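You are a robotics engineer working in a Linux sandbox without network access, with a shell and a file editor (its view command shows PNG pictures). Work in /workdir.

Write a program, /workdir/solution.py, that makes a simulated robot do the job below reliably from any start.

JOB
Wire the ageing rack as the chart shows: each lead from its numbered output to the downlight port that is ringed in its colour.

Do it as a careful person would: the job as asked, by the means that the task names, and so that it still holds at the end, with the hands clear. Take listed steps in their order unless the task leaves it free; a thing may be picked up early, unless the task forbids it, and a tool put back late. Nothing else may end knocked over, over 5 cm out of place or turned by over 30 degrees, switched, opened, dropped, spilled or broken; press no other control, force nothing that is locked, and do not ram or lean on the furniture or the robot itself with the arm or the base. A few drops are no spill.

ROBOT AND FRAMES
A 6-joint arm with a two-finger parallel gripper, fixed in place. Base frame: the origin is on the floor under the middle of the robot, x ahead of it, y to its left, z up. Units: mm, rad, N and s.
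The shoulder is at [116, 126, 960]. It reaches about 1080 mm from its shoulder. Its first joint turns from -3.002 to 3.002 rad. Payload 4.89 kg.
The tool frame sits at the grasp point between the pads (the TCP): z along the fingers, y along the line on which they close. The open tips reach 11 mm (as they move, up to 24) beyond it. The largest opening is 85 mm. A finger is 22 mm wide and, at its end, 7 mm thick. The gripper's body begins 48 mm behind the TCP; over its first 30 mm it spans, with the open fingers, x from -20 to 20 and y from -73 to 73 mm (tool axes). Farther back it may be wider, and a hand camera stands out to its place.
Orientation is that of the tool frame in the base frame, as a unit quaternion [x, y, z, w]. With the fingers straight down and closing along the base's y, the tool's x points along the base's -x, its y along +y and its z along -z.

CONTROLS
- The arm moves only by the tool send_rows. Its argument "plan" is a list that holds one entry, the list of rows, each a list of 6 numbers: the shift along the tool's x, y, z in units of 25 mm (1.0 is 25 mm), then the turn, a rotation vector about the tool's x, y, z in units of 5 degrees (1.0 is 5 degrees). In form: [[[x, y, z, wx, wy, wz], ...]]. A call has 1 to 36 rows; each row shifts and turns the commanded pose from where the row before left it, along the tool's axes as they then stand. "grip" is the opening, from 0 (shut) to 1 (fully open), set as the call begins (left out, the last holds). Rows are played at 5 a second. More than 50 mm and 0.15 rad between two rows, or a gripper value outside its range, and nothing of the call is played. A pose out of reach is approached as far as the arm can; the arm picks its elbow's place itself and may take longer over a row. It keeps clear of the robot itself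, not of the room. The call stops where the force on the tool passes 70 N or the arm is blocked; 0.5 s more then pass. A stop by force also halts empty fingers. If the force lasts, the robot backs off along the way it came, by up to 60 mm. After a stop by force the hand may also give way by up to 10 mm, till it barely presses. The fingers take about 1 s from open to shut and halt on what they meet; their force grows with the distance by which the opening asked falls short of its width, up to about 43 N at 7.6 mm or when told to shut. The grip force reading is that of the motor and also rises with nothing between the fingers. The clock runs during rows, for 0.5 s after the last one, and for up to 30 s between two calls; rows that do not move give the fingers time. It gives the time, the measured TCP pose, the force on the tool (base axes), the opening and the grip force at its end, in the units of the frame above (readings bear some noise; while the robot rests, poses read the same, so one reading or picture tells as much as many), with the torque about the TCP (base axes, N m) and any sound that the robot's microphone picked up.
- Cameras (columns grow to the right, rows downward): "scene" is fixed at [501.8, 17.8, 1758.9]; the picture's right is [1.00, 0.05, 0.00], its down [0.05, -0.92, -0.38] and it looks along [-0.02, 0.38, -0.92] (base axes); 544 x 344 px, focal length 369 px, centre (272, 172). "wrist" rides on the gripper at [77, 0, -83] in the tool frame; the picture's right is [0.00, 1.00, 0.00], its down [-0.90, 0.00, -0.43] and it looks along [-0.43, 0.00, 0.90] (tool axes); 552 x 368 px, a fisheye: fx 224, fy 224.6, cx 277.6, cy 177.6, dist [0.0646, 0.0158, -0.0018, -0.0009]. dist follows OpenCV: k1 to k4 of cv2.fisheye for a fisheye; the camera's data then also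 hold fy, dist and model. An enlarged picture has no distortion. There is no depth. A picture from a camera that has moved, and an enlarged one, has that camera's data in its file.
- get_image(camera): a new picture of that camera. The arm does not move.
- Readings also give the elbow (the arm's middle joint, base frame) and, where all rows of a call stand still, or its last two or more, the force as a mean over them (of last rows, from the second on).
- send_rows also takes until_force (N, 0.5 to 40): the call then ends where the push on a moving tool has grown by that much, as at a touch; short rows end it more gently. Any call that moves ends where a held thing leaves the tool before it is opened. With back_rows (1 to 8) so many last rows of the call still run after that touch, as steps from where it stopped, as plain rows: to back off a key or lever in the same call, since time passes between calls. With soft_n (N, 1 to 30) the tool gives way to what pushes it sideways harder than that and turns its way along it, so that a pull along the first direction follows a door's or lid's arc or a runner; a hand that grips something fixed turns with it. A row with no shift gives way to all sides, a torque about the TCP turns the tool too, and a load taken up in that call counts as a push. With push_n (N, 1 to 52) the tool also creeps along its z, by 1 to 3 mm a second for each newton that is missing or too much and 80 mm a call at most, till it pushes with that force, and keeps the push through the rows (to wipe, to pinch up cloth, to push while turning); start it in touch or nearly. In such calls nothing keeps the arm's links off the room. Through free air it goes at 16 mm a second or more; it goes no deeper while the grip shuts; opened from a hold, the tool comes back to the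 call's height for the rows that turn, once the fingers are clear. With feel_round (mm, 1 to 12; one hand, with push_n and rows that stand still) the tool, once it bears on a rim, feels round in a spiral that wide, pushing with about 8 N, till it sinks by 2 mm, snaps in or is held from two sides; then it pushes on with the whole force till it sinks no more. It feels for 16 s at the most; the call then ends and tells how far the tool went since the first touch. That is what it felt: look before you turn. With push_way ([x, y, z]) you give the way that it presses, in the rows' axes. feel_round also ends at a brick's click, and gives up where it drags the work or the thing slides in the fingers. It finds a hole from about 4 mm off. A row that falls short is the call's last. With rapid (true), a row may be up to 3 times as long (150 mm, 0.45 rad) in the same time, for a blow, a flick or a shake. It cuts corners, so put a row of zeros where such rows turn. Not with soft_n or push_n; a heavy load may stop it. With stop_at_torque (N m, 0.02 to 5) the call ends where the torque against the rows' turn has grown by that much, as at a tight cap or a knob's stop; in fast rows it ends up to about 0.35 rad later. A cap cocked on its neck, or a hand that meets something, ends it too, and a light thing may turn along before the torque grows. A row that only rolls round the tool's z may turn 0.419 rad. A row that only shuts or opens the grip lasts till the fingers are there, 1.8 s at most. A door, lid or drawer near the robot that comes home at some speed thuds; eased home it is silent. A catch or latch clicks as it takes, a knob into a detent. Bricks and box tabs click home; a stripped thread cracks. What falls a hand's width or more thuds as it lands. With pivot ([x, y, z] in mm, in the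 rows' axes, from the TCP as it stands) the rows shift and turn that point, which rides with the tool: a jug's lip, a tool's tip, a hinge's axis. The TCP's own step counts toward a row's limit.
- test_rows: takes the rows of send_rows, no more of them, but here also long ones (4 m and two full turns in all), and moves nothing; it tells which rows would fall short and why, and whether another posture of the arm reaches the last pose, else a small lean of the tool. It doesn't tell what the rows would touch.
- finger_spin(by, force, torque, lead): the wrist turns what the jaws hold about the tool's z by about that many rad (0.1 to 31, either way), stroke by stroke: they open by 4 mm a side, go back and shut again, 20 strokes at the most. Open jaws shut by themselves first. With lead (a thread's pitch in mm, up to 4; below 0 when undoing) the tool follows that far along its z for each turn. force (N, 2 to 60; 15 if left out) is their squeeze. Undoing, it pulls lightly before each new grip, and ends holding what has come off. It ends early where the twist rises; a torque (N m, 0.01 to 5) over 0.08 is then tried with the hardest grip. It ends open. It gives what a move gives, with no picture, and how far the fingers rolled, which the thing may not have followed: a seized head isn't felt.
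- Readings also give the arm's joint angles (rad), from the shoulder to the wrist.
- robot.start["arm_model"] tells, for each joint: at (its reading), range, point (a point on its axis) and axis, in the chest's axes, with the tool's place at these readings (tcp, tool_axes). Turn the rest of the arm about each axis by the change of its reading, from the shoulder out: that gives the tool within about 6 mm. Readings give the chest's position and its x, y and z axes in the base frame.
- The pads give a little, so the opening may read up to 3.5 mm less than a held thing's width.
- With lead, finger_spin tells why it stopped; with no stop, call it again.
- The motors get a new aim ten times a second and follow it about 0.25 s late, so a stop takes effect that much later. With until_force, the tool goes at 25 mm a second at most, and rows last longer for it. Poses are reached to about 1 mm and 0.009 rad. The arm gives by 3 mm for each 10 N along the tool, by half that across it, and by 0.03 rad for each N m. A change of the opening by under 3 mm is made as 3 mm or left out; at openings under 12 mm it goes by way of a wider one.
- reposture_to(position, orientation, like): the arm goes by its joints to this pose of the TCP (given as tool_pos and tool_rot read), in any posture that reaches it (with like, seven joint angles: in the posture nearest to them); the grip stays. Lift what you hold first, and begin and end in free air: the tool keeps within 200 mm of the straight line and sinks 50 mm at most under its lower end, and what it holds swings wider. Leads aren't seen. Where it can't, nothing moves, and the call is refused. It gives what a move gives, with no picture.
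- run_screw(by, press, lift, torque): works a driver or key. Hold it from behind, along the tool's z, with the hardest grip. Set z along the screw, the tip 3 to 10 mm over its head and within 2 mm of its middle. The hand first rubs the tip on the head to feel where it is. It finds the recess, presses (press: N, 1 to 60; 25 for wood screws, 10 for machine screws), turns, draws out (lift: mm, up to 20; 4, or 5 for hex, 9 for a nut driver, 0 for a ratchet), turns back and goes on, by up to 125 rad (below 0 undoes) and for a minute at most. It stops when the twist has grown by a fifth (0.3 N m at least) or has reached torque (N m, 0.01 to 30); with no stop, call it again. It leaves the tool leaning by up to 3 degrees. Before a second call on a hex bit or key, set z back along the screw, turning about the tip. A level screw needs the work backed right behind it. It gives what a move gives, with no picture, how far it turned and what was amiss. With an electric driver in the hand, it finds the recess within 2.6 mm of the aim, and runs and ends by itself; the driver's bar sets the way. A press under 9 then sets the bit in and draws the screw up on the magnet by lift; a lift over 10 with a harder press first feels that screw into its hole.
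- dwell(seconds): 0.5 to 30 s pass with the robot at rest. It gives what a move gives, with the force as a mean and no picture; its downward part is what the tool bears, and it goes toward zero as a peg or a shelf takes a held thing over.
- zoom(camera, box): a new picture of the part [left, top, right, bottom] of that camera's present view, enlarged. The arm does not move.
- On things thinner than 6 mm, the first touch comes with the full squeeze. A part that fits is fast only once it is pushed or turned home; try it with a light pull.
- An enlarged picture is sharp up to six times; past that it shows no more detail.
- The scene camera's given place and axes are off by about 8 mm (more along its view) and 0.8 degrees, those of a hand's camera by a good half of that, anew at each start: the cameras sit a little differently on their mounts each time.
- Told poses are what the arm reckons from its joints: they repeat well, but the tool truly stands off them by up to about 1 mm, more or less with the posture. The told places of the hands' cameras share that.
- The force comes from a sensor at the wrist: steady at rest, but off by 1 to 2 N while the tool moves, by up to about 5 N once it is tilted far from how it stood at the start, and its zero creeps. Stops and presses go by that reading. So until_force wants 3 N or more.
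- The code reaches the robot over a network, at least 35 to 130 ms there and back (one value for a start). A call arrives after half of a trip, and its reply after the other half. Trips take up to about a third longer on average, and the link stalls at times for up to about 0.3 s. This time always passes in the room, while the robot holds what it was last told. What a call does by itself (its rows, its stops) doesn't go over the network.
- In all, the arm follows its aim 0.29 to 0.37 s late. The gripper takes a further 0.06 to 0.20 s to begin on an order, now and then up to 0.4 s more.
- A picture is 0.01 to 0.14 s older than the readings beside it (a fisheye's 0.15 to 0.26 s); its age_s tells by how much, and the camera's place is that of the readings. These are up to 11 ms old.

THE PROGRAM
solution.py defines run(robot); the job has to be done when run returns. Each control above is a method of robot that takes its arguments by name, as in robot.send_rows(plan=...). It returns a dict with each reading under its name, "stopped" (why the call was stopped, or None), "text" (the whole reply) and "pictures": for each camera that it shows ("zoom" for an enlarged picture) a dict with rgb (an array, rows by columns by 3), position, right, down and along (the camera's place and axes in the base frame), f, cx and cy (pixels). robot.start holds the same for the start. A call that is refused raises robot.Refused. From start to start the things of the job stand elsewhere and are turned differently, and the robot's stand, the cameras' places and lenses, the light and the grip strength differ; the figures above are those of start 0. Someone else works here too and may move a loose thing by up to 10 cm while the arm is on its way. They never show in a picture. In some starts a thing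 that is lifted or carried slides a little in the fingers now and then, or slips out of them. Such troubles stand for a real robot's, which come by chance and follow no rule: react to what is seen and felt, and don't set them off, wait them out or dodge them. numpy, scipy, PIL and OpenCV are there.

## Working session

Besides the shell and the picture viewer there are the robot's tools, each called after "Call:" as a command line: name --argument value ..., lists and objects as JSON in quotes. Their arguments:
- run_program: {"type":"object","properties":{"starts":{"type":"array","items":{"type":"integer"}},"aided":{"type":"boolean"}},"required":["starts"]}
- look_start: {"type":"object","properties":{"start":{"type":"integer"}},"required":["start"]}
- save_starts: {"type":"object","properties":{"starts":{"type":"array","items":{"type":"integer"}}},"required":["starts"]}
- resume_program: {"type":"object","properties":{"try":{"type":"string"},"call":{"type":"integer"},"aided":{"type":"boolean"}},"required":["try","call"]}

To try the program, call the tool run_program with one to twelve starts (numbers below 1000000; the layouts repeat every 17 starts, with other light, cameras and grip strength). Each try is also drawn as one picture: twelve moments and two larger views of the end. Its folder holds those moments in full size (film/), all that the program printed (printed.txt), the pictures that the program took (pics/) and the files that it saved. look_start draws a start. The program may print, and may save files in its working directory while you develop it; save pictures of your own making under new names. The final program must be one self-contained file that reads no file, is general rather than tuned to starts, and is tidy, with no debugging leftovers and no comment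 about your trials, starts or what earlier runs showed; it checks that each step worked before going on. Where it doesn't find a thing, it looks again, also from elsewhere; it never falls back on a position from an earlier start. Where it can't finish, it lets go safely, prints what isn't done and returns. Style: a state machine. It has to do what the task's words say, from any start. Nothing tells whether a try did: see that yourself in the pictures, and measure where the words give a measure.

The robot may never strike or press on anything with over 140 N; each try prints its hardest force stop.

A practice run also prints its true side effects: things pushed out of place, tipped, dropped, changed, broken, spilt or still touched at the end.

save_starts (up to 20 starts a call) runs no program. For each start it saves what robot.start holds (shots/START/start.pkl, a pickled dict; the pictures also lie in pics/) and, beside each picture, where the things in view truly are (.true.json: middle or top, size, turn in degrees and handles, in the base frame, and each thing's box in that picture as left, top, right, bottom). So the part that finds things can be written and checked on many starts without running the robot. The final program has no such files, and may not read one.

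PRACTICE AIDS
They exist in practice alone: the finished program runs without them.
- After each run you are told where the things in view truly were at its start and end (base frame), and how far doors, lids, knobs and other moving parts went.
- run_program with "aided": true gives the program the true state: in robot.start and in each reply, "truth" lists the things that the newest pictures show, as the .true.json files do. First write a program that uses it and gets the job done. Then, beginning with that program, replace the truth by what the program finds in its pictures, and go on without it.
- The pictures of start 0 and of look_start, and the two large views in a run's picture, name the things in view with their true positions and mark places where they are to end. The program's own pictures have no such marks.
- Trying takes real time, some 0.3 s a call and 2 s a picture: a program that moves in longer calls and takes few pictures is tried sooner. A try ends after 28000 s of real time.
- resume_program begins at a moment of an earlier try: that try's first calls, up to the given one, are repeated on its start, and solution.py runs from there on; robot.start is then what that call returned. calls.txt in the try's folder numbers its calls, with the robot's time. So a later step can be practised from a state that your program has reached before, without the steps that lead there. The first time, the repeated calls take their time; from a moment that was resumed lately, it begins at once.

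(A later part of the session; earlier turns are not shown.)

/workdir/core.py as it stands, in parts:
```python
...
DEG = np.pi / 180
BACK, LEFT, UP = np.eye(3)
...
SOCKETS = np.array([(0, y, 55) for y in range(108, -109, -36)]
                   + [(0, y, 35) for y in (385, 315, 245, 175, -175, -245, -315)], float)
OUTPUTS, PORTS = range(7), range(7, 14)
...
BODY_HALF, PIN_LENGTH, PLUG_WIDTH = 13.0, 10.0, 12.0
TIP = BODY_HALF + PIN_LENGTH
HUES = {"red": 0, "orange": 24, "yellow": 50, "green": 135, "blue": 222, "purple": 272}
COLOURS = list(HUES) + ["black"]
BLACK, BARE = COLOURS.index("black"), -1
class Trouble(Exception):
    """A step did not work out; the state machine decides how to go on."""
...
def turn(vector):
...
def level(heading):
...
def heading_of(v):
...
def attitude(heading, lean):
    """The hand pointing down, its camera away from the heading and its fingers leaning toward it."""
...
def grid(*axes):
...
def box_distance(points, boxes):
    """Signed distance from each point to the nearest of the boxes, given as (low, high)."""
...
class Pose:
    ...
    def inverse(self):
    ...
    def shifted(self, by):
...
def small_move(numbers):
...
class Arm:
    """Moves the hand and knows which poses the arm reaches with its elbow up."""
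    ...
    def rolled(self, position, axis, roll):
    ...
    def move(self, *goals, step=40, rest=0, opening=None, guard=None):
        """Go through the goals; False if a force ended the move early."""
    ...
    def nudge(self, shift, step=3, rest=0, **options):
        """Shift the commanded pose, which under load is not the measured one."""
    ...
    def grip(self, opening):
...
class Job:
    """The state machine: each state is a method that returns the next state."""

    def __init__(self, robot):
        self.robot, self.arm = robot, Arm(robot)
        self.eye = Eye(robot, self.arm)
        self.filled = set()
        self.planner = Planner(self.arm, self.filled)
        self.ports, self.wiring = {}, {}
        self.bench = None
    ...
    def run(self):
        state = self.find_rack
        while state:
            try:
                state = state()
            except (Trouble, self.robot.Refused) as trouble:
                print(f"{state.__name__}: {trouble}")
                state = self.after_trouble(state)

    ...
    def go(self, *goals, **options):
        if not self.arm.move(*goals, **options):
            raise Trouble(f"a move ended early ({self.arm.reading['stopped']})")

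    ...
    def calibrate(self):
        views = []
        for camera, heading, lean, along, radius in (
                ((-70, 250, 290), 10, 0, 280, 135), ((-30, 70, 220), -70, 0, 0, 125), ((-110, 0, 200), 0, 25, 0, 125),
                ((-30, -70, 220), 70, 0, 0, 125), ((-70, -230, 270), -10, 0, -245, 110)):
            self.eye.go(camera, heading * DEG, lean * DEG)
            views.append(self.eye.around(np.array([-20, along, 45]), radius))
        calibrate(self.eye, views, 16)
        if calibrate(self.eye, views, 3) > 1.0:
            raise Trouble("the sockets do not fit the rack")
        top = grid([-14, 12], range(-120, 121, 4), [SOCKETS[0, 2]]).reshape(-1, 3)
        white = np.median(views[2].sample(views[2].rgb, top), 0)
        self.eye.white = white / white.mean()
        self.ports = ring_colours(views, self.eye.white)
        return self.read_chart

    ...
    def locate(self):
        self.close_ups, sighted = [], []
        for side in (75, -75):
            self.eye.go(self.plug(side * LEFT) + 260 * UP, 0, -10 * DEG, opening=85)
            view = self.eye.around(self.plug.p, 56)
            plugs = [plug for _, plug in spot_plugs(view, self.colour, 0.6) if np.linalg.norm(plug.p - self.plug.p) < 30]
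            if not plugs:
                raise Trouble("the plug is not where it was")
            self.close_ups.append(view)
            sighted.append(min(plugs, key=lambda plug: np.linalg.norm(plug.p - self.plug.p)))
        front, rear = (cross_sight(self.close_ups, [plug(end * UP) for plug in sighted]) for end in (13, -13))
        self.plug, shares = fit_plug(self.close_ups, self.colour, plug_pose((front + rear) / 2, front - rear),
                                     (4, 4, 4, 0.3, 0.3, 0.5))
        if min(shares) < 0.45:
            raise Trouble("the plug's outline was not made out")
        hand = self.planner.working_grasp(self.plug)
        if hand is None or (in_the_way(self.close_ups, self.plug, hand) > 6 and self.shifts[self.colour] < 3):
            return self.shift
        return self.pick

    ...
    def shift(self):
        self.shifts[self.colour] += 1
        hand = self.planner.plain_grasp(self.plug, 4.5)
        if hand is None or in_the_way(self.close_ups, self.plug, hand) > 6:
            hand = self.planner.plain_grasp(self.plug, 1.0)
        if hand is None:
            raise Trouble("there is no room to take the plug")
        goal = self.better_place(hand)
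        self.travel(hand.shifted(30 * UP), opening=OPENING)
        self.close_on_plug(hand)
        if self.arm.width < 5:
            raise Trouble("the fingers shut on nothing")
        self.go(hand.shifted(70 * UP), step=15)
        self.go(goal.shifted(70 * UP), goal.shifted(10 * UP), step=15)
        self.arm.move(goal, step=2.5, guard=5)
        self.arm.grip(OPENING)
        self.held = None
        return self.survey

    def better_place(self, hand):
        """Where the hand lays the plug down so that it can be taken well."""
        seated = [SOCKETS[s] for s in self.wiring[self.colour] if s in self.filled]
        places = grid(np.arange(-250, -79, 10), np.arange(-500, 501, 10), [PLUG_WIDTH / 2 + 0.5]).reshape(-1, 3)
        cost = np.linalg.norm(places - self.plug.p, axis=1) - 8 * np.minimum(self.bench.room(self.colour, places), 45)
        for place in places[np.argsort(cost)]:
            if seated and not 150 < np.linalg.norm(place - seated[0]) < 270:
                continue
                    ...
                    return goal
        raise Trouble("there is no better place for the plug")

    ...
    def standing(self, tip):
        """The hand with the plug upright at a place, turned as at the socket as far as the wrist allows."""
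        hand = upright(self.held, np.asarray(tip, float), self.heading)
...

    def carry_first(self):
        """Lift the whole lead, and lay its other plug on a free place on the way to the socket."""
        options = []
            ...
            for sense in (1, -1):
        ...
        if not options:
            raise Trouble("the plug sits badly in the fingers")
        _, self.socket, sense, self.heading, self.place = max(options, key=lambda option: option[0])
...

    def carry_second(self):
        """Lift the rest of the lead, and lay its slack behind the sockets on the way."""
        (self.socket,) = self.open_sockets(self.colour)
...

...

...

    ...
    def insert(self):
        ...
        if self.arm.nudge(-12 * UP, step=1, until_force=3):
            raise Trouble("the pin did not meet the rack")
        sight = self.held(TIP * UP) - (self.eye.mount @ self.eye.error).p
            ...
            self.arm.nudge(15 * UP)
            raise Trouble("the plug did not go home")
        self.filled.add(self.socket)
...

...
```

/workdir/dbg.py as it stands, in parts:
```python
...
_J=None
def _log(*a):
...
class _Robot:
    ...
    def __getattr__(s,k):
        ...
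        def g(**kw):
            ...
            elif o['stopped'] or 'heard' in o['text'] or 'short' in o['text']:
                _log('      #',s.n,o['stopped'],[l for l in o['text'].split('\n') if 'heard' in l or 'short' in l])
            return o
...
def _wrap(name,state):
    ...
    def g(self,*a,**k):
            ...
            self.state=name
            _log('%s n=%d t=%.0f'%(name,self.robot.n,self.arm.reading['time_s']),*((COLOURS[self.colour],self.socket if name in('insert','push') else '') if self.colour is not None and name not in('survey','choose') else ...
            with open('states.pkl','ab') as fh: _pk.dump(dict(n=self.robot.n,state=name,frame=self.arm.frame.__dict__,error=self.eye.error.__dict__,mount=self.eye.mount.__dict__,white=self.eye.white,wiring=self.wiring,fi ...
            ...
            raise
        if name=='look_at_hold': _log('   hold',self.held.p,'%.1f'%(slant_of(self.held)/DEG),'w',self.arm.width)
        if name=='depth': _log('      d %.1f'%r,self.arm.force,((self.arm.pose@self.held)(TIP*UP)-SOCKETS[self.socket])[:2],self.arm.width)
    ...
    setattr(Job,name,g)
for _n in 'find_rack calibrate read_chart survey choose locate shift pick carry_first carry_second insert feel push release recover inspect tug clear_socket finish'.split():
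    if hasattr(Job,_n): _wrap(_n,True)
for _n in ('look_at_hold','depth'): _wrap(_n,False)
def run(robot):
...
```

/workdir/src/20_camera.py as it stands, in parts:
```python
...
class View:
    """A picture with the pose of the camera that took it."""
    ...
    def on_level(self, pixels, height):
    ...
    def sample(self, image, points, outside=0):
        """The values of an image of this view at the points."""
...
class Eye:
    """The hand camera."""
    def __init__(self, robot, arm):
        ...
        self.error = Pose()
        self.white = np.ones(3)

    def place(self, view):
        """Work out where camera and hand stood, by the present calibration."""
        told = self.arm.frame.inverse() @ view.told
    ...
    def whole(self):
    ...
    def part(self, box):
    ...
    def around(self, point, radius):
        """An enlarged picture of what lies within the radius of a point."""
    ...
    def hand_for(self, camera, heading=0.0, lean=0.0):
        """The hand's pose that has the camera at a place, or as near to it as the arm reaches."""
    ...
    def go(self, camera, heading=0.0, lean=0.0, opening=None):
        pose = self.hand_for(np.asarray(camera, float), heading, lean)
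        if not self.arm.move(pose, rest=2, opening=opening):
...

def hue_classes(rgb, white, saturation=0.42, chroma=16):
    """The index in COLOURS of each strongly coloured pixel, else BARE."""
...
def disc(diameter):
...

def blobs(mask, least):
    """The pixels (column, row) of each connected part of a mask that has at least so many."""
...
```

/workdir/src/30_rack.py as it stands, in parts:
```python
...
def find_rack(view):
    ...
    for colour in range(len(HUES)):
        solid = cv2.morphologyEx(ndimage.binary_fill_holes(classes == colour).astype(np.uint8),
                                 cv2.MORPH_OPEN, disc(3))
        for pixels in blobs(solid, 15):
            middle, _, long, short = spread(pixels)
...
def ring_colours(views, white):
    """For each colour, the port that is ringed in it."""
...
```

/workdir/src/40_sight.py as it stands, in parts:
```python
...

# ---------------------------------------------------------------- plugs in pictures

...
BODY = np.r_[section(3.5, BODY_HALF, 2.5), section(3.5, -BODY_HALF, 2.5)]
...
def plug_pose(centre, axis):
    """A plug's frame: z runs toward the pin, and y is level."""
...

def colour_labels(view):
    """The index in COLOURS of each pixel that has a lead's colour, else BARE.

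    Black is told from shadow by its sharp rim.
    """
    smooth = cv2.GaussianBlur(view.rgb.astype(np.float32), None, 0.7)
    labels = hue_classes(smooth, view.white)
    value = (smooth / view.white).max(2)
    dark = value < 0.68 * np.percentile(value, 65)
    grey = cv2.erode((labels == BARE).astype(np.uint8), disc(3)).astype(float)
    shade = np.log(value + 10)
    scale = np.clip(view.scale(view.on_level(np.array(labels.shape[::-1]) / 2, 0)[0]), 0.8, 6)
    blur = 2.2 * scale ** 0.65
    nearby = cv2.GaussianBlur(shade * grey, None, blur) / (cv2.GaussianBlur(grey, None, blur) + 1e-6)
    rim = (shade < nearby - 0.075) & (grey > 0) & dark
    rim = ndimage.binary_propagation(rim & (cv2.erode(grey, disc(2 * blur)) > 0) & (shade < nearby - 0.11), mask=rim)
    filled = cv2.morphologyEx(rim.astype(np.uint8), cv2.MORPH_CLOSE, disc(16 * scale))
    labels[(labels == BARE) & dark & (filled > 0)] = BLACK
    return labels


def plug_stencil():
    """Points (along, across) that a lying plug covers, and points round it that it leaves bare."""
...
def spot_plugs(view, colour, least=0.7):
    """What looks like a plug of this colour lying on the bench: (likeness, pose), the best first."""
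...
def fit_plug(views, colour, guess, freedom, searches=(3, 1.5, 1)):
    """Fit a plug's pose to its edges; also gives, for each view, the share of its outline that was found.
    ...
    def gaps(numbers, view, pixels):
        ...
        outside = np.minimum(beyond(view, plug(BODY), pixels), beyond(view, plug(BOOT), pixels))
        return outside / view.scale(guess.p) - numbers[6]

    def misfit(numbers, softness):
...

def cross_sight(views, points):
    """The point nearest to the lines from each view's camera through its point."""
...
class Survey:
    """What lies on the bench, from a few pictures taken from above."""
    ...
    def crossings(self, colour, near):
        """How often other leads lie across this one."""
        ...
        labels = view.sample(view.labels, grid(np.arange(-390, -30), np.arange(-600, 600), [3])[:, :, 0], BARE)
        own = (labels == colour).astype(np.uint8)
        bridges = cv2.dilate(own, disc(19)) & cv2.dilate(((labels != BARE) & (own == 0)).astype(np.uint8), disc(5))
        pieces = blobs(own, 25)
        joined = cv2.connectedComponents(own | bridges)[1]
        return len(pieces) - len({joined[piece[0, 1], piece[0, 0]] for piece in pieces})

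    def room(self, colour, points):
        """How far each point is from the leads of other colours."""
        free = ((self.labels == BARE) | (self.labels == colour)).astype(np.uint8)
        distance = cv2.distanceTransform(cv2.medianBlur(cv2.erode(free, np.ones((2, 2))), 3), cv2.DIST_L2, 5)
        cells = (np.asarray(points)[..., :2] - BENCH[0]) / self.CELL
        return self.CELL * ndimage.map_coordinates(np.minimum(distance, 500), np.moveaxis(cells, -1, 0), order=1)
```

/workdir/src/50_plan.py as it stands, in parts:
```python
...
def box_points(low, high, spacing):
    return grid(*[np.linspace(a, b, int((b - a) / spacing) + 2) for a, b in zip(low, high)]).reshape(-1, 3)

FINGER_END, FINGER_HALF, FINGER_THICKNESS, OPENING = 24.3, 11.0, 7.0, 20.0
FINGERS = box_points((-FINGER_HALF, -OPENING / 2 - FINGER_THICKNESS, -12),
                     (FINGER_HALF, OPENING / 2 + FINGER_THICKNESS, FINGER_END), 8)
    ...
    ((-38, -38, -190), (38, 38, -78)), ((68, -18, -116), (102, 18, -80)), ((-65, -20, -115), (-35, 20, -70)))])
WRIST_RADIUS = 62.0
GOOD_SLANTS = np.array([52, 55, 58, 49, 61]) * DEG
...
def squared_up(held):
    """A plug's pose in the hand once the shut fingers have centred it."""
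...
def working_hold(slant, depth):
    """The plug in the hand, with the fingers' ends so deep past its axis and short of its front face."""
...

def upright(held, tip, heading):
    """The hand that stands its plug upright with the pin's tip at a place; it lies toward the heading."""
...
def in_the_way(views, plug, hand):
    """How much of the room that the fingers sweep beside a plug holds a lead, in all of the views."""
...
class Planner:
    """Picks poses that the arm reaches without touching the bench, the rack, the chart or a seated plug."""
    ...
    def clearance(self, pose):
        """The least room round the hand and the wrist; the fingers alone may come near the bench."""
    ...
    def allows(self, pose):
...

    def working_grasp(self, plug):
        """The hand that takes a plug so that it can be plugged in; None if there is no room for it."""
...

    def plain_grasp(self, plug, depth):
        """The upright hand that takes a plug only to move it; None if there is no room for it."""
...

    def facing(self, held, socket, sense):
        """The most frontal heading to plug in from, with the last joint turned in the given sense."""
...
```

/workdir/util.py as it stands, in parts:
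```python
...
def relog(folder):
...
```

View /workdir/pics/t.png

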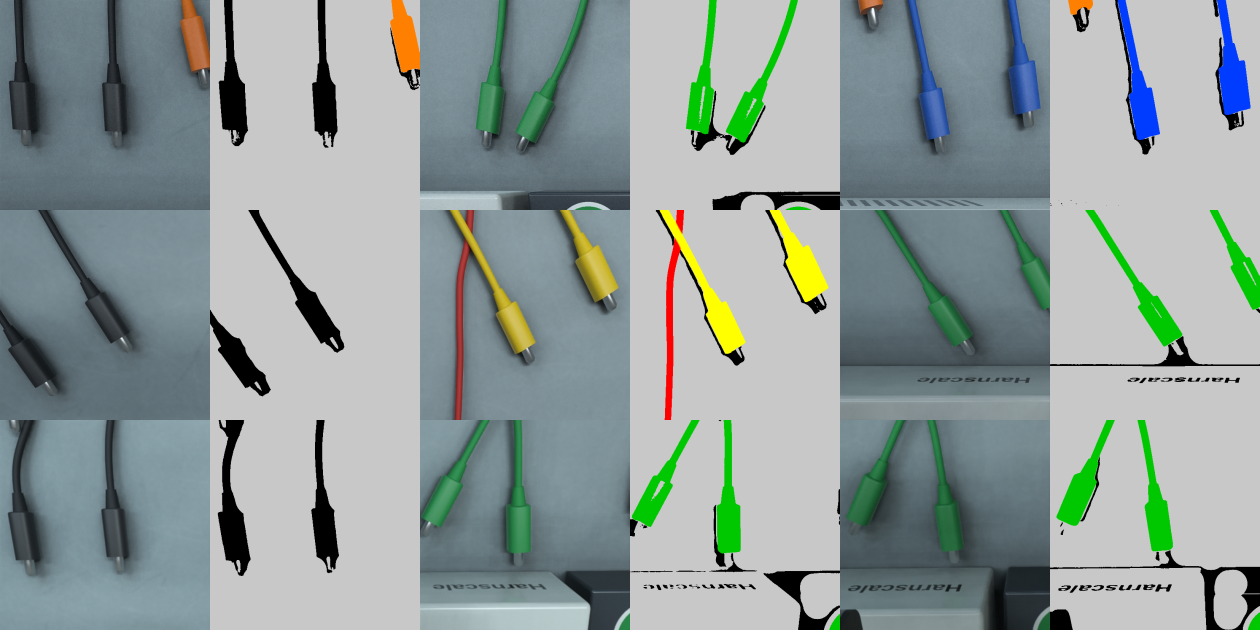

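```bash
cd /workdir && python - <<'EOF'
s=open('/workdir/src/40_sight.py').read()
a=s.index('def colour_labels');b=s.index('def plug_stencil')
s=s[:a]+'''def colour_labels(view):
    """The index in COLOURS of each pixel that has a lead's colour, else BARE.

    A pale highlight counts where its colour is on both sides.  Black is told from shadow by its sharp rim.
    """
    scale = np.clip(view.scale(view.on_level(np.array(view.rgb.shape[1::-1]) / 2, 0)[0]), 0.8, 6)
    smooth = cv2.GaussianBlur(view.rgb.astype(np.float32), None, 0.7)
    labels, pale = hue_classes(smooth, view.white), hue_classes(smooth, view.white, saturation=0.22)
    for colour in range(len(HUES)):
        labels[morph(labels == colour, cv2.MORPH_CLOSE, 8 * scale) & (pale == colour)] = colour
    value = (smooth / view.white).max(2)
    dark = (labels == BARE) & (value < 0.68 * np.percentile(value, 65))
    grey, blur, shade = morph(labels == BARE, cv2.MORPH_ERODE, 3), 2.2 * scale ** 0.65, np.log(value + 10)
    dip = cv2.GaussianBlur(shade * grey, None, blur) / (cv2.GaussianBlur(1.0 * grey, None, blur) + 1e-6) - shade
    rim = dark & grey & (dip > 0.075)
    rim = ndimage.binary_propagation(rim & morph(grey, cv2.MORPH_ERODE, 2 * blur) & (dip > 0.11), mask=rim)
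    labels[morph(dark & morph(rim, cv2.MORPH_CLOSE, 16 * scale), cv2.MORPH_OPEN, 3 * scale - 2)] = BLACK
    return labels


'''+s[b:]
s=s.replace('''        own = (labels == colour).astype(np.uint8)
        bridges = cv2.dilate(own, disc(19)) & cv2.dilate(((labels != BARE) & (own == 0)).astype(np.uint8), disc(5))
        pieces = blobs(own, 25)
        joined = cv2.connectedComponents(own | bridges)[1]
''','''        own = labels == colour
        bridges = morph(own, cv2.MORPH_DILATE, 19) & morph((labels != BARE) & ~own, cv2.MORPH_DILATE, 5)
        pieces = blobs(own, 25)
        joined = ndimage.label(own | bridges, np.ones((3, 3)))[0]
''').replace('''        free = ((self.labels == BARE) | (self.labels == colour)).astype(np.uint8)
        distance = cv2.distanceTransform(cv2.medianBlur(cv2.erode(free, np.ones((2, 2))), 3), cv2.DIST_L2, 5)
''','''        free = np.ones(self.labels.shape, np.uint8)
        for pixels in blobs((self.labels != BARE) & (self.labels != colour), 25):
            free[pixels[:, 1], pixels[:, 0]] = 0
        distance = cv2.distanceTransform(free, cv2.DIST_L2, 5)
''')
open('/workdir/src/40_sight.py','w').write(s)
s=open('/workdir/src/20_camera.py').read()
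s=s.replace('''def blobs(''','''def morph(mask, operation, diameter):
    return cv2.morphologyEx(mask.astype(np.uint8), operation, disc(diameter)) > 0


def blobs(''')
s=s.replace('''        self.white = np.ones(3)

    def place''','''        self.white = np.ones(3)
        self.aside = np.zeros(3)

    def place''').replace("self.hand_for(np.asarray(camera, float), heading, lean)","self.hand_for(camera + self.aside, heading, lean)")
open('/workdir/src/20_camera.py','w').write(s)
s=open('/workdir/src/30_rack.py').read()
s=s.replace('''        solid = cv2.morphologyEx(ndimage.binary_fill_holes(classes == colour).astype(np.uint8),
                                 cv2.MORPH_OPEN, disc(3))
        for pixels in blobs(solid, 15):''','''        for pixels in blobs(morph(ndimage.binary_fill_holes(classes == colour), cv2.MORPH_OPEN, 3), 15):''')
open('/workdir/src/30_rack.py','w').write(s)
s=open('/workdir/src/50_plan.py').read()
a=s.index('HAND = ');b=s.index('WRIST_RADIUS')
s=s[:a]+'''KNUCKLES = [((-13, -half, z), (13, half, z)) for z in range(14, -70, -8)
            for half in [np.interp(z, (-64, -24, -8, 14), (66, 41, 27, 21))]]
HAND = np.concatenate([box_points(low, high, 16) for low, high in KNUCKLES + [
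    ((-20, -20, -78), (20, 20, -14)), ((-38, -38, -190), (38, 38, -78)),
    ((68, -18, -116), (102, 18, -80)), ((-65, -20, -115), (-35, 20, -70))]])
'''+s[b:]
s=s.replace("np.linspace(a, b, int((b - a) / spacing) + 2)","np.linspace(a, b, int(np.ceil((b - a) / spacing)) + 1)")
a=s.index('    def working_grasp');b=s.index('    def plain_grasp')
s=s[:a]+'''    def working_grasp(self, plug, wary=True):
        """The hand that takes a plug so that it can be plugged in; None if there is no room for it.

        A wary hand also keeps out of the cords that arch over the rack.
        """
        bench = min(0, plug(BODY)[:, 2].min())
        arches = np.array([(SOCKETS[s] - (35, 60, 0), SOCKETS[s] + (120, 60, 110)) for s in self.filled])
        for slant, swivel in itertools.product(GOOD_SLANTS, np.array([0, 3, -3, 6, -6]) * DEG):
            lying = plug_pose(plug.p, turn(swivel * UP) @ plug.axis)
            hands = (lying @ working_hold(slant, depth).inverse() for depth in np.arange(6.4, 3.9, -0.2))
            hand = next((hand for hand in hands if hand(FINGERS)[:, 2].min() > bench + 0.7), None)
            if hand and self.allows(hand) and hand(HAND)[:, 2].min() > 4:
                if not (wary and self.filled) or box_distance(hand(HAND), arches).min() > 0:
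                    return hand
        return None

'''+s[b:]
a=s.index('    def facing')
s=s[:a]+'''    def facing(self, held, socket, *senses):
        """The most frontal heading to plug in from, with the last joint turned in the first sense that serves."""
        for sense, off in itertools.product(senses, sorted(np.arange(-60, 61, 3) * DEG, key=abs)):
            hand = upright(held, SOCKETS[socket] - (PIN_LENGTH - 2) * UP, np.pi + off)
            if 0 < sense * self.arm.roll(hand) < self.arm.roll_limit - 0.04 and self.allows(hand):
                return np.pi + off
        return None


'''
open('/workdir/src/50_plan.py','w').write(s)
EOF
cat > src/60_job.py <<'EOF'
# ---------------------------------------------------------------- the job

TRAVEL_HEIGHT, HANGING_HEIGHT = 230.0, 375.0
CHORD, MOST_STRETCH = 260.0, 305.0
MOST_SETBACKS, MOST_SETBACKS_OF_A_LEAD = 45, 14


class Job:
    """The state machine: each state is a method that returns the next state."""

    def __init__(self, robot):
        self.robot, self.arm = robot, Arm(robot)
        self.eye = Eye(robot, self.arm)
        self.filled = set()
        self.planner = Planner(self.arm, self.filled)
        self.ports, self.wiring = {}, {}
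        self.bench, self.close_ups = None, []
        self.colour = self.plug = self.grasp = self.held = None
        self.socket = self.heading = None
        self.setbacks, self.misses = [], 0
        self.shifts, self.fruitless = Counter(), Counter()

    def run(self):
        state = self.find_rack
        while state:
            try:
                state = state()
            except (Trouble, self.robot.Refused) as trouble:
                print(f"{state.__name__}: {trouble}")
                state = self.after_trouble(state)
        self.report()

    def after_trouble(self, state):
        self.setbacks.append((self.colour, self.plug))
        self.eye.aside = 20 * level(2.4 * len(self.setbacks))
        if state == self.finish:
            return None
        if len(self.setbacks) > (MOST_SETBACKS if self.wiring else 5):
            return self.finish
        return self.recover if self.wiring else self.find_rack

    def report(self):
        if not self.wiring:
            print("Not done: the rack or its chart was not made out, so no lead is plugged in.")
        for colour, (output, port) in self.wiring.items():
            for socket in self.sockets_of(colour, filled=False):
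                name = "its port" if socket == port else f"output {output + 1}"
                print(f"Not done: the {COLOURS[colour]} lead is not home in {name}.")

    def sockets_of(self, colour, filled):
        return [socket for socket in self.wiring[colour] if (socket in self.filled) == filled]

    # ------------------------------------------------------------ moves

    def go(self, *goals, **options):
        if not self.arm.move(*goals, **options):
            raise Trouble(f"a move ended early ({self.arm.reading['stopped']})")

    def rise(self, height=TRAVEL_HEIGHT, **options):
        pose = self.arm.pose
        if pose.p[2] < height - 5:
            self.go(pose.shifted((height - pose.p[2]) * UP), **options)

    def travel(self, goal, **options):
        ends = [pose.shifted(max(0, TRAVEL_HEIGHT - pose.p[2]) * UP) for pose in (self.arm.pose, goal)]
        self.go(*ends, goal, **options)

    def standing(self, tip):
        """The hand with the plug upright at a place, turned as at the socket as far as the wrist allows."""
        hand = upright(self.held, np.asarray(tip, float), self.heading)
        sense = np.sign(self.arm.roll(upright(self.held, SOCKETS[self.socket], self.heading)))
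        roll = min(sense * self.arm.roll(hand) % (2 * np.pi), self.arm.roll_limit)
        return self.arm.rolled(hand.p, hand.axis, sense * roll)

    def face_socket(self):
        sense = np.sign(self.arm.roll(self.arm.pose))
        self.heading = self.planner.facing(self.held, self.socket, sense, -sense)
        if self.heading is None:
            raise Trouble("the plug sits badly in the fingers")

    def put_down(self):
        """Lay what the hand holds on the bench, at the place of the grasp, and open the fingers."""
        if self.held and self.grasp and self.arm.width > 3:
            if np.linalg.norm((self.arm.pose.p - self.grasp.p)[:2]) > 10:
                self.rise(140, step=15)
                self.go(self.grasp.shifted(110 * UP), step=20)
            if self.arm.pose.p[2] > self.grasp.p[2] + 25:
                self.go(self.grasp.shifted(20 * UP), step=15)
            self.arm.move(self.grasp.shifted(UP), step=3, guard=5)
        self.arm.grip(OPENING + 4)
        self.held = None

    # ------------------------------------------------------------ states: getting to know the rack

    def find_rack(self):
        """Find the rack with either camera, moving the arm out of the way if need be."""
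        self.arm.frame = Pose()
        found = None
        for swing in (None, 0.0, 0.8, -0.8):
            if swing is not None:
                self.rise(self.arm.root[2] + 250)
                self.go(Pose(self.arm.root + 480 * level(swing) + 250 * UP, attitude(swing, 0)), rest=2)
            for camera in ("scene", "wrist"):
                found = found or find_rack(View(self.robot.get_image(camera=camera)["pictures"][camera]))
            if found:
                self.arm.frame = found
                self.eye.go((-70, 0, 400), opening=85)
                closer = find_rack(self.eye.whole())
                self.arm.frame = found @ closer if closer else found
                return self.calibrate
        raise Trouble("the rack was not seen")

    def calibrate(self):
        """Measure the rack's place and the hand camera's, and read the colours of the rings."""
        views = []
        for camera, heading, lean, along, radius in (
                ((-70, 250, 290), 10, 0, 280, 135), ((-30, 70, 220), -70, 0, 0, 125), ((-110, 0, 200), 0, 25, 0, 125),
                ((-30, -70, 220), 70, 0, 0, 125), ((-70, -230, 270), -10, 0, -245, 110)):
            self.eye.go(camera, heading * DEG, lean * DEG)
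            views.append(self.eye.around(np.array([-20, along, 45]), radius))
        calibrate(self.eye, views, 16)
        if calibrate(self.eye, views, 3) > 1.0:
            raise Trouble("the sockets do not fit the rack")
        top = grid([-14, 12], range(-120, 121, 4), [SOCKETS[0, 2]]).reshape(-1, 3)
        white = np.median(views[2].sample(views[2].rgb, top), 0)
        self.eye.white = white / white.mean()
        self.ports = ring_colours(views, self.eye.white)
        return self.read_chart

    def read_chart(self):
        self.eye.go((-60, 0, 340), 0, 38 * DEG)
        outputs = read_chart(self.eye.around(np.array([230, 0, 110]), 220), self.eye.white)
        self.wiring = {colour: (output, self.ports[colour]) for colour, output in outputs.items()}
        return self.survey

    # ------------------------------------------------------------ states: finding and taking a plug

    def survey(self):
        self.colour = self.plug = None
        self.rise()
        if len(self.filled) == len(SOCKETS):
            return self.inspect
        views = []
        for y in np.array([300, 0, -300]) * (1 if self.arm.pose.p[1] > 0 else -1):
            self.eye.go((-210, y, 400), opening=85)
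            views.append(self.eye.part([150, 20, 405, 220]))
        self.bench = Survey(views)
        return self.choose

    def choose(self):
        """Finish a begun lead first; else take a short one that lies on top, by its freest plug."""
        options, missing = [], []
        for colour, (output, port) in self.wiring.items():
            count = len(self.sockets_of(colour, filled=False))
            tried = [plug for other, plug in self.setbacks if other == colour]
            if not count or len(tried) >= MOST_SETBACKS_OF_A_LEAD:
                continue
            plugs = self.bench.plugs(colour)[:count]
            if count == 1:
                self.colour = colour
                self.fruitless[colour] += 1
                if self.fruitless[colour] > (4 if plugs else 1):
                    return self.unplug
                if not plugs:
                    raise Trouble(f"the loose {COLOURS[colour]} plug was not seen")
            missing.append(colour)
            for plug in plugs:
                room = self.bench.room(colour, plug(np.outer((-12, -4, 4), UP))).min()
                cost = (100 * count + abs(SOCKETS[output, 1] - SOCKETS[port, 1]) / 100 - min(room, 40) / 100
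                        + 2 * ((self.bench.crossings(colour, plug.p) > 0) + int(room < 20)
                               + (self.planner.working_grasp(plug) is None))
                        + sum(1.5 if old and np.linalg.norm(old.p - plug.p) < 20 else 0.2 for old in tried))
                options.append((cost, colour, plug))
        if options:
            _, self.colour, self.plug = min(options, key=lambda option: option[0])
            return self.locate
        if missing:
            self.colour = missing[0]
            raise Trouble(f"no {COLOURS[self.colour]} plug was seen")
        return self.inspect

    def locate(self):
        """Measure the plug from two sides."""
        self.close_ups, sighted = [], []
        for side in sorted((self.plug(75 * LEFT), self.plug(-75 * LEFT)), key=lambda p: abs(p - self.arm.pose.p)[1]):
            self.eye.go(side + 280 * UP, 0, -10 * DEG)
            view = self.eye.around(self.plug.p, 62)
            plugs = [plug for _, plug in spot_plugs(view, self.colour, 0.6)]
            gaps = [np.linalg.norm(plug.p - self.plug.p) for plug in plugs]
            if not plugs or min(gaps) > 35:
                raise Trouble("the plug is not where it was")
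            self.close_ups.append(view)
            sighted.append(plugs[np.argmin(gaps)])
        front, rear = (cross_sight(self.close_ups, [plug(end * UP) for plug in sighted]) for end in (13, -13))
        self.plug, shares = fit_plug(self.close_ups, self.colour, plug_pose((front + rear) / 2, front - rear),
                                     (4, 4, 4, 0.3, 0.3, 0.5))
        if min(shares) < 0.45:
            raise Trouble("the plug's outline was not made out")
        wary = self.shifts[self.colour] < 2
        self.grasp = self.planner.working_grasp(self.plug, wary)
        if not self.grasp or (wary and in_the_way(self.close_ups, self.plug, self.grasp) > 6):
            return self.shift
        return self.pick

    def take_plug(self):
        """Check from just above that the plug is still there, then go down and shut the fingers on it."""
        self.travel(self.grasp.shifted(35 * UP), opening=OPENING, rest=2)
        view = self.eye.around(self.plug.p, 30)
        plug, (share,) = fit_plug([view], self.colour, self.plug, (0.3, 2, 0.3, 0.03, 0.02, 0.2))
        if share < 0.35:
            raise Trouble("the plug is not where it was")
        self.grasp, self.plug = self.grasp.shifted(plug.p - self.plug.p), plug
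        self.go(self.grasp.shifted(14 * UP), step=12)
        if not self.arm.move(self.grasp, step=2.5, guard=6):
            self.arm.nudge(1.5 * UP)
        self.arm.grip(0)
        self.held = squared_up(self.arm.pose.inverse() @ self.plug)
        if self.arm.width < 5:
            raise Trouble("the fingers shut on no plug")

    def shift(self):
        """Move a plug that lies awkwardly to a better place."""
        self.shifts[self.colour] += 1
        self.grasp = self.planner.plain_grasp(self.plug, 4.5)
        if not self.grasp or in_the_way(self.close_ups, self.plug, self.grasp) > 6:
            self.grasp = self.planner.plain_grasp(self.plug, 1.0)
        if not self.grasp:
            raise Trouble("there is no room to take the plug")
        goal = self.better_place()
        self.take_plug()
        self.go(self.grasp.shifted(70 * UP), goal.shifted(70 * UP), step=15)
        self.grasp = goal
        self.put_down()
        return self.survey

    def better_place(self):
        """The hand that lays the plug on a free place near by, where it can be taken well."""
        seated = SOCKETS[self.sockets_of(self.colour, filled=True)]
        anchor = seated[0] if len(seated) else self.plug(-150 * UP)
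        places = grid(np.arange(-250, -79, 10), np.arange(-500, 501, 10), [PLUG_WIDTH / 2]).reshape(-1, 3)
        if len(seated):
            places = places[np.abs(np.linalg.norm(places - anchor, axis=1) - CHORD) < 30]
        cost = np.linalg.norm(places - self.plug.p, axis=1) - 8 * np.minimum(self.bench.room(self.colour, places), 45)
        for place in places[np.argsort(cost)[:200]]:
            heading = heading_of(place - anchor)
            swivel = turn((heading - heading_of(self.plug.axis)) * UP)
            goal = Pose(place + swivel @ (self.grasp.p - self.plug.p), swivel @ self.grasp.R)
            if (abs(self.arm.roll(goal) - self.arm.roll(self.grasp)) < np.pi and self.planner.allows(goal)
                    and self.planner.working_grasp(plug_pose(place + 15 * BACK, level(heading)))):
                return goal
        raise Trouble("there is no better place for the plug")

    def pick(self):
        self.take_plug()
        if not 10.5 < self.arm.width < 14.5:
            raise Trouble("the fingers did not shut on the plug's body alone")
        self.go(self.arm.pose.shifted(90 * UP), step=15)
        self.misses = self.shifts[self.colour] = self.fruitless[self.colour] = 0
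        return self.carry_second if self.sockets_of(self.colour, filled=True) else self.carry_first

    # ------------------------------------------------------------ states: carrying and plugging in

    def carry_first(self):
        """Lift the whole lead, and lay its other plug on a free place on the way to the socket."""
        options = []
        angles, lengths = grid(np.arange(120, 171, 2.5), CHORD + np.array([-25, 0, 20])).reshape(-1, 2).T
        for (socket, other), sense in itertools.product(itertools.permutations(self.wiring[self.colour]), (1, -1)):
            heading = self.planner.facing(self.held, socket, sense)
            if heading is None:
                continue
            places = SOCKETS[socket] * (1, 1, 0) + lengths[:, None] * [level(sense * a * DEG) for a in angles]
            worth = (np.minimum(self.bench.room(self.colour, places), 70) - 0.3 * np.abs(angles - 135)
                     - 0.1 * np.abs(lengths - CHORD) - np.maximum(0, np.abs(places[:, 0] + 190) - 35)
                     + 8 * sense * np.sign(SOCKETS[other, 1] - SOCKETS[socket, 1])
                     - 60 * (self.planner.facing(USUAL_HOLD, other, -sense) is None))
            options.append((worth.max(), socket, sense, heading, places[worth.argmax()]))
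        if not options:
            raise Trouble("the plug sits badly in the fingers")
        _, self.socket, sense, self.heading, self.place = max(options, key=lambda option: option[0])
        self.rise(220, step=20)
        x, y, z = self.arm.pose.p
        over = self.place - 25 * sense * LEFT + HANGING_HEIGHT * UP
        self.go(self.standing((min(x, -90), y, max(z, HANGING_HEIGHT))), self.standing(over), step=20, rest=4)
        self.go(self.standing(over - 70 * UP), self.standing(SOCKETS[self.socket] + (-95, 0, 60)), step=15, rest=2)
        self.measure_hold()
        return self.aim

    def carry_second(self):
        """Lift the rest of the lead, and lay its slack behind the sockets on the way."""
        (self.socket,) = self.sockets_of(self.colour, filled=False)
        (anchor,) = SOCKETS[self.sockets_of(self.colour, filled=True)]
        place = SOCKETS[self.socket]

        def aloft(x):
            spare = MOST_STRETCH ** 2 - x ** 2 - (place[1] - anchor[1]) ** 2
            return self.standing((x, place[1], anchor[2] + np.sqrt(np.clip(spare, 80 ** 2, 220 ** 2))))

        self.face_socket()
        self.go(aloft(-130), step=20, rest=2)
        self.measure_hold()
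        self.go(aloft(70), self.standing(place + (70, 0, 70)), self.standing(place + (-10, 0, 50)), step=15)
        return self.aim

    def measure_hold(self):
        """See how the plug now sits in the fingers."""
        if self.arm.width < 10:
            raise Trouble("the plug has slipped from the fingers")
        view = self.eye.around(self.arm.pose(self.held.p), 28)
        roll = np.pi / 4 * (self.arm.width > 13)
        fits = []
        for across, tilt in itertools.product((0, 4, -4), (0, 0.25, -0.25)):
            guess = view.hand @ self.held @ small_move((across, 0, 0, 0, tilt, 0)) @ Pose(R=turn(roll * UP))
            plug, (share,) = fit_plug([view], self.colour, guess, (2, 0.5, 1.5, 0.01, 0.1, 0.15))
            fits.append((share + 0.08 * (not fits), plug))
            if share > 0.8:
                break
        share, plug = max(fits, key=lambda fit: fit[0])
        if share > 0.4:
            self.held = squared_up(view.hand.inverse() @ plug)
        self.face_socket()

    def depth(self):
        return SOCKETS[self.socket, 2] - (self.arm.pose @ self.held)(TIP * UP)[2]

    def aim(self):
        """Feel for the rack's top in front of the socket, then bring the pin over the socket, low enough to push cords away."""
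        place = SOCKETS[self.socket]
        feeler = place + 12 * level(np.pi + 0.8 * np.sin(2.1 * self.misses))
        self.go(self.standing(feeler + 25 * UP), self.standing(feeler + 6 * UP), step=12, rest=2)
        if self.arm.nudge(-18 * UP, step=1.2, until_force=3):
            raise Trouble("the pin did not meet the rack")
        sight = (self.held(TIP * UP) - (self.eye.mount @ self.eye.error).p) * (1, 0, 1)
        self.held = self.held.shifted(-sight * (self.depth() - 0.4) / (sight @ self.held.axis))
        self.arm.nudge(3 * UP)
        sweep = [place + (16, 0, 1.5)] if self.misses else []
        offset = (0, 0, 1.8, -1.8)[self.misses] * level(self.heading)
        self.go(*[self.standing(tip) for tip in sweep + [place + offset + 1.5 * UP]], step=4, rest=3)
        return self.push

    def push(self):
        """Push the plug straight down until it snaps home."""
        zero, snapped, home = self.arm.force, False, False
        for stroke in [7] + [4.5] * 8:
            self.arm.nudge(-stroke * UP, step=1.8)
            depth, load = self.depth(), (self.arm.force - zero)[2]
            home = (snapped and depth > 7.5) or (depth > 9 and load > 40)
            snapped |= "snap" in self.arm.reading["text"]
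            if home or load > 52 or (load > 9 and depth < 1.0) or self.arm.width < 10:
                break
        for _ in range(4):
            load = (self.arm.force - zero)[2]
            if load > 4:
                self.arm.nudge(load / 2.2 * UP, step=5)
        if home:
            self.filled.add(self.socket)
            return self.release
        return self.back_off

    def back_off(self):
        """After a miss, draw the plug clear and look at it again."""
        self.draw_out()
        self.misses += 1
        if self.misses > 3:
            raise Trouble("the plug did not go home")
        place = SOCKETS[self.socket]
        self.go(self.standing(place + 30 * UP), self.standing(place + (-95, 0, 60)), step=12, rest=2)
        self.measure_hold()
        return self.aim

    def draw_out(self):
        zero = self.arm.force
        for _ in range(12):
            if self.depth() < -4 or (self.arm.force - zero)[2] < -50:
                break
            self.arm.nudge(5 * UP, step=2)
        if self.depth() > -4:
            self.filled.add(self.socket)
            self.release()
            raise Trouble("the plug does not come out of its socket")

    def release(self):
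        self.arm.grip(OPENING)
        self.held = None
        pose = self.arm.pose
        self.go(pose.shifted(-25 * pose.axis), pose.shifted(-110 * pose.axis), step=14)
        return self.survey

    # ------------------------------------------------------------ states: checking and mending

    def take_seated(self, proud=0.0):
        """Shut the fingers on the plug that stands in the socket."""
        self.held, self.grasp, self.misses = USUAL_HOLD, None, 0
        self.face_socket()
        hand = self.standing(SOCKETS[self.socket] + (proud - PIN_LENGTH) * UP)
        self.travel(hand.shifted(-110 * hand.axis), opening=OPENING)
        self.go(hand.shifted(-30 * hand.axis), step=14)
        self.go(hand, step=4, guard=10)
        self.arm.grip(0)
        self.filled.discard(self.socket)
        if self.arm.width < 10:
            self.release()
            raise Trouble("there is no plug in the socket")
        self.grasp = self.planner.working_grasp(plug_pose((-130, SOCKETS[self.socket, 1], PLUG_WIDTH / 2), BACK))

    def unplug(self):
        """A lead's loose end cannot be had: lift the lead by its seated end and begin it anew."""
        (self.socket,) = self.sockets_of(self.colour, filled=True)
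        self.fruitless[self.colour] = 0
        self.take_seated()
        self.draw_out()
        place = SOCKETS[self.socket]
        self.go(self.standing(place + 100 * UP), self.standing(place + (-50, 0, HANGING_HEIGHT + 70)), step=5, guard=8)
        return self.carry_first

    def inspect(self):
        """Look at each socket: its plug has to stand in it, right down."""
        unseen = set(self.filled)
        for aside in (0, 70, -70):
            for group in (range(7, 11), OUTPUTS, range(11, 14)):
                if not unseen & set(group):
                    continue
                middle = SOCKETS[group].mean(0)
                self.eye.go(middle + (-190, aside, 110), 0, 45 * DEG, opening=85)
                view = self.eye.around(middle + 15 * UP, 140)
                for colour, ends in self.wiring.items():
                    for socket in unseen & set(group) & set(ends):
                        proud = seated_height(view, colour, socket)
                        if proud is not None and proud < 2.5:
                            unseen.remove(socket)
        if not unseen:
            return self.finish
        self.socket = min(unseen)
        print("unseen", unseen)
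        return self.finish

    def recover(self):
        self.put_down()
        return self.survey

    def finish(self):
        if self.wiring:
            self.put_down()
            self.rise()
            self.eye.go((-260, 0, 400))
        return None


def run(robot):
    Job(robot).run()
EOF
python - <<'EOF'
s=open('/workdir/src/50_plan.py').read()
s=s.replace('''def upright(held''','''USUAL_HOLD = working_hold(GOOD_SLANTS[0], 5.3)


def upright(held''')
open('/workdir/src/50_plan.py','w').write(s)
s=open('/workdir/src/40_sight.py').read()
s=s.replace('''def cross_sight(''','''def seated_height(view, colour, socket):
    """How far a plug of this colour stands proud of a socket; None if none is seen there."""
    home = plug_pose(SOCKETS[socket] + BODY_HALF * UP, -UP)
    plug, (share,) = fit_plug([view], colour, home, (0.3, 0.3, 3, 0.02, 0.02, 0.4))
    return plug.p[2] - home.p[2] if share > 0.3 else None


def cross_sight(''')
open('/workdir/src/40_sight.py','w').write(s)
s=open('/workdir/dbg.py').read()
s=s.replace("insert feel push release recover inspect tug clear_socket finish","aim back_off push release recover inspect unplug reseat finish").replace("('look_at_hold','depth')","('measure_hold','depth')").replace("name=='look_at_hold'","name=='measure_hold'").replace("name in('insert','push')","name in('aim','push')")
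s=s.replace("_log('      #',s.n,o['stopped'],","_log('      #',s.n,(o['stopped'] or '')[:90],")
s=s.replace("            return o\n","            if k=='send_rows' and np.linalg.norm(o['wrist_force'])>8 and _J.state not in('push',): _log('      FORCE',s.n,o['wrist_force'])\n            return o\n")
open('/workdir/dbg.py','w').write(s)
EOF
python build.py dbg.py; cat > t1.py <<'EOF'
from util import *
import time
class R: pass
for s in (1,4,10):
    vs,frame,white=relog(f'runs/007_start{s}')
    r=R();r.start=pickle.load(open(f'shots/{s}/start.pkl','rb'))
    j=Job(r);j.arm.frame=frame
    t=time.time()
    j.bench=Survey(vs[7:]);t1=time.time()
    j.wiring={0:(0,7),1:(6,12),2:(2,8),3:(5,10),4:(1,9),5:(4,13),6:(3,11)}
    j.choose();t2=time.time()
    print(s,[(COLOURS[c],len(p),j.bench.crossings(c,p[0].p),[j.planner.working_grasp(q) is not None for q in p].count(True)) for c in range(7) for p in [j.bench.plugs(c)]],COLOURS[j.colour],'%.1f %.1f'%(t1-t,t2-t1))
    j.grasp=j.planner.plain_grasp(j.plug,1);print(j.plug.p,j.better_place().p)
    for th in (52,59):
      h=working_hold(th*DEG,5.3);o=[]
      for k in (7,10,0,3,6,11,13):
        j.filled.clear();j.filled|=set(range(14))-{k}
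        o.append([None if (f:=j.planner.facing(h,k,sn)) is None else round(f/DEG) for sn in (1,-1)])
      print(o)
    for g in (range(7, 11), OUTPUTS, range(11, 14)):
        p=j.eye.hand_for(SOCKETS[g].mean(0)+(-190,0,110),0,45*DEG);print(p.p,j.planner.clearance(p),end=' ')
    print()
EOF
python t1.py
```

```text
1 [('red', 2, 0, 2), ('orange', 2, 0, 2), ('yellow', 2, 0, 2), ('green', 2, 0, 2), ('blue', 2, 0, 2), ('purple', 2, 0, 2), ('black', 2, 0, 2)] orange 0.5 4.0
[-129.23 -125.38    6.  ] [-130.  -120.    29.3]
[[216, 180], [201, 177], [None, 171], [186, None], [180, None], [180, 150], [180, 141]]
[[216, 180], [201, 177], [None, 171], [189, None], [180, None], [180, None], [180, 141]]
[-77.37 280.15 139.05] 68.14720289038426 [-77.37   0.15 159.05] 67.27808827235474 [ -77.37 -244.85  139.05] 67.27808827235474 
4 [('red', 2, 2, 2), ('orange', 2, 0, 2), ('yellow', 2, 0, 2), ('green', 2, 4, 2), ('blue', 2, 0, 2), ('purple', 2, 0, 2), ('black', 2, 0, 2)] orange 0.6 3.5
[ -82.42 -125.83    6.  ] [ -80.  -130.    29.3]
[[204, 180], [189, 165], [186, 162], [180, None], [180, None], [180, None], [180, None]]
[[204, 177], [192, 165], [186, 159], [180, None], [180, None], [180, None], [180, None]]
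[-77.43 279.9  139.63] 68.61720223959448 [-77.43  -0.1  159.63] 67.74592565748445 [ -77.43 -245.1   139.63] 67.74592565748445 
10 [('red', 2, 1, 2), ('orange', 2, 1, 2), ('yellow', 2, 0, 2), ('green', 2, 3, 2), ('blue', 2, 0, 2), ('purple', 2, 0, 1), ('black', 2, 0, 2)] blue 0.5 3.7
[-70.89  20.11   6.  ] [-80.   20.   29.3]
[[210, 180], [195, 171], [192, 168], [186, None], [180, None], [180, 150], [180, 141]]
[[210, 180], [198, 171], [195, 165], [186, None], [180, None], [180, None], [180, None]]
[-77.16 279.75 139.12] 68.04132473691084 [-77.16  -0.25 159.12] 67.18697906359425 [ -77.16 -245.25  139.12] 67.18697906359425 
```

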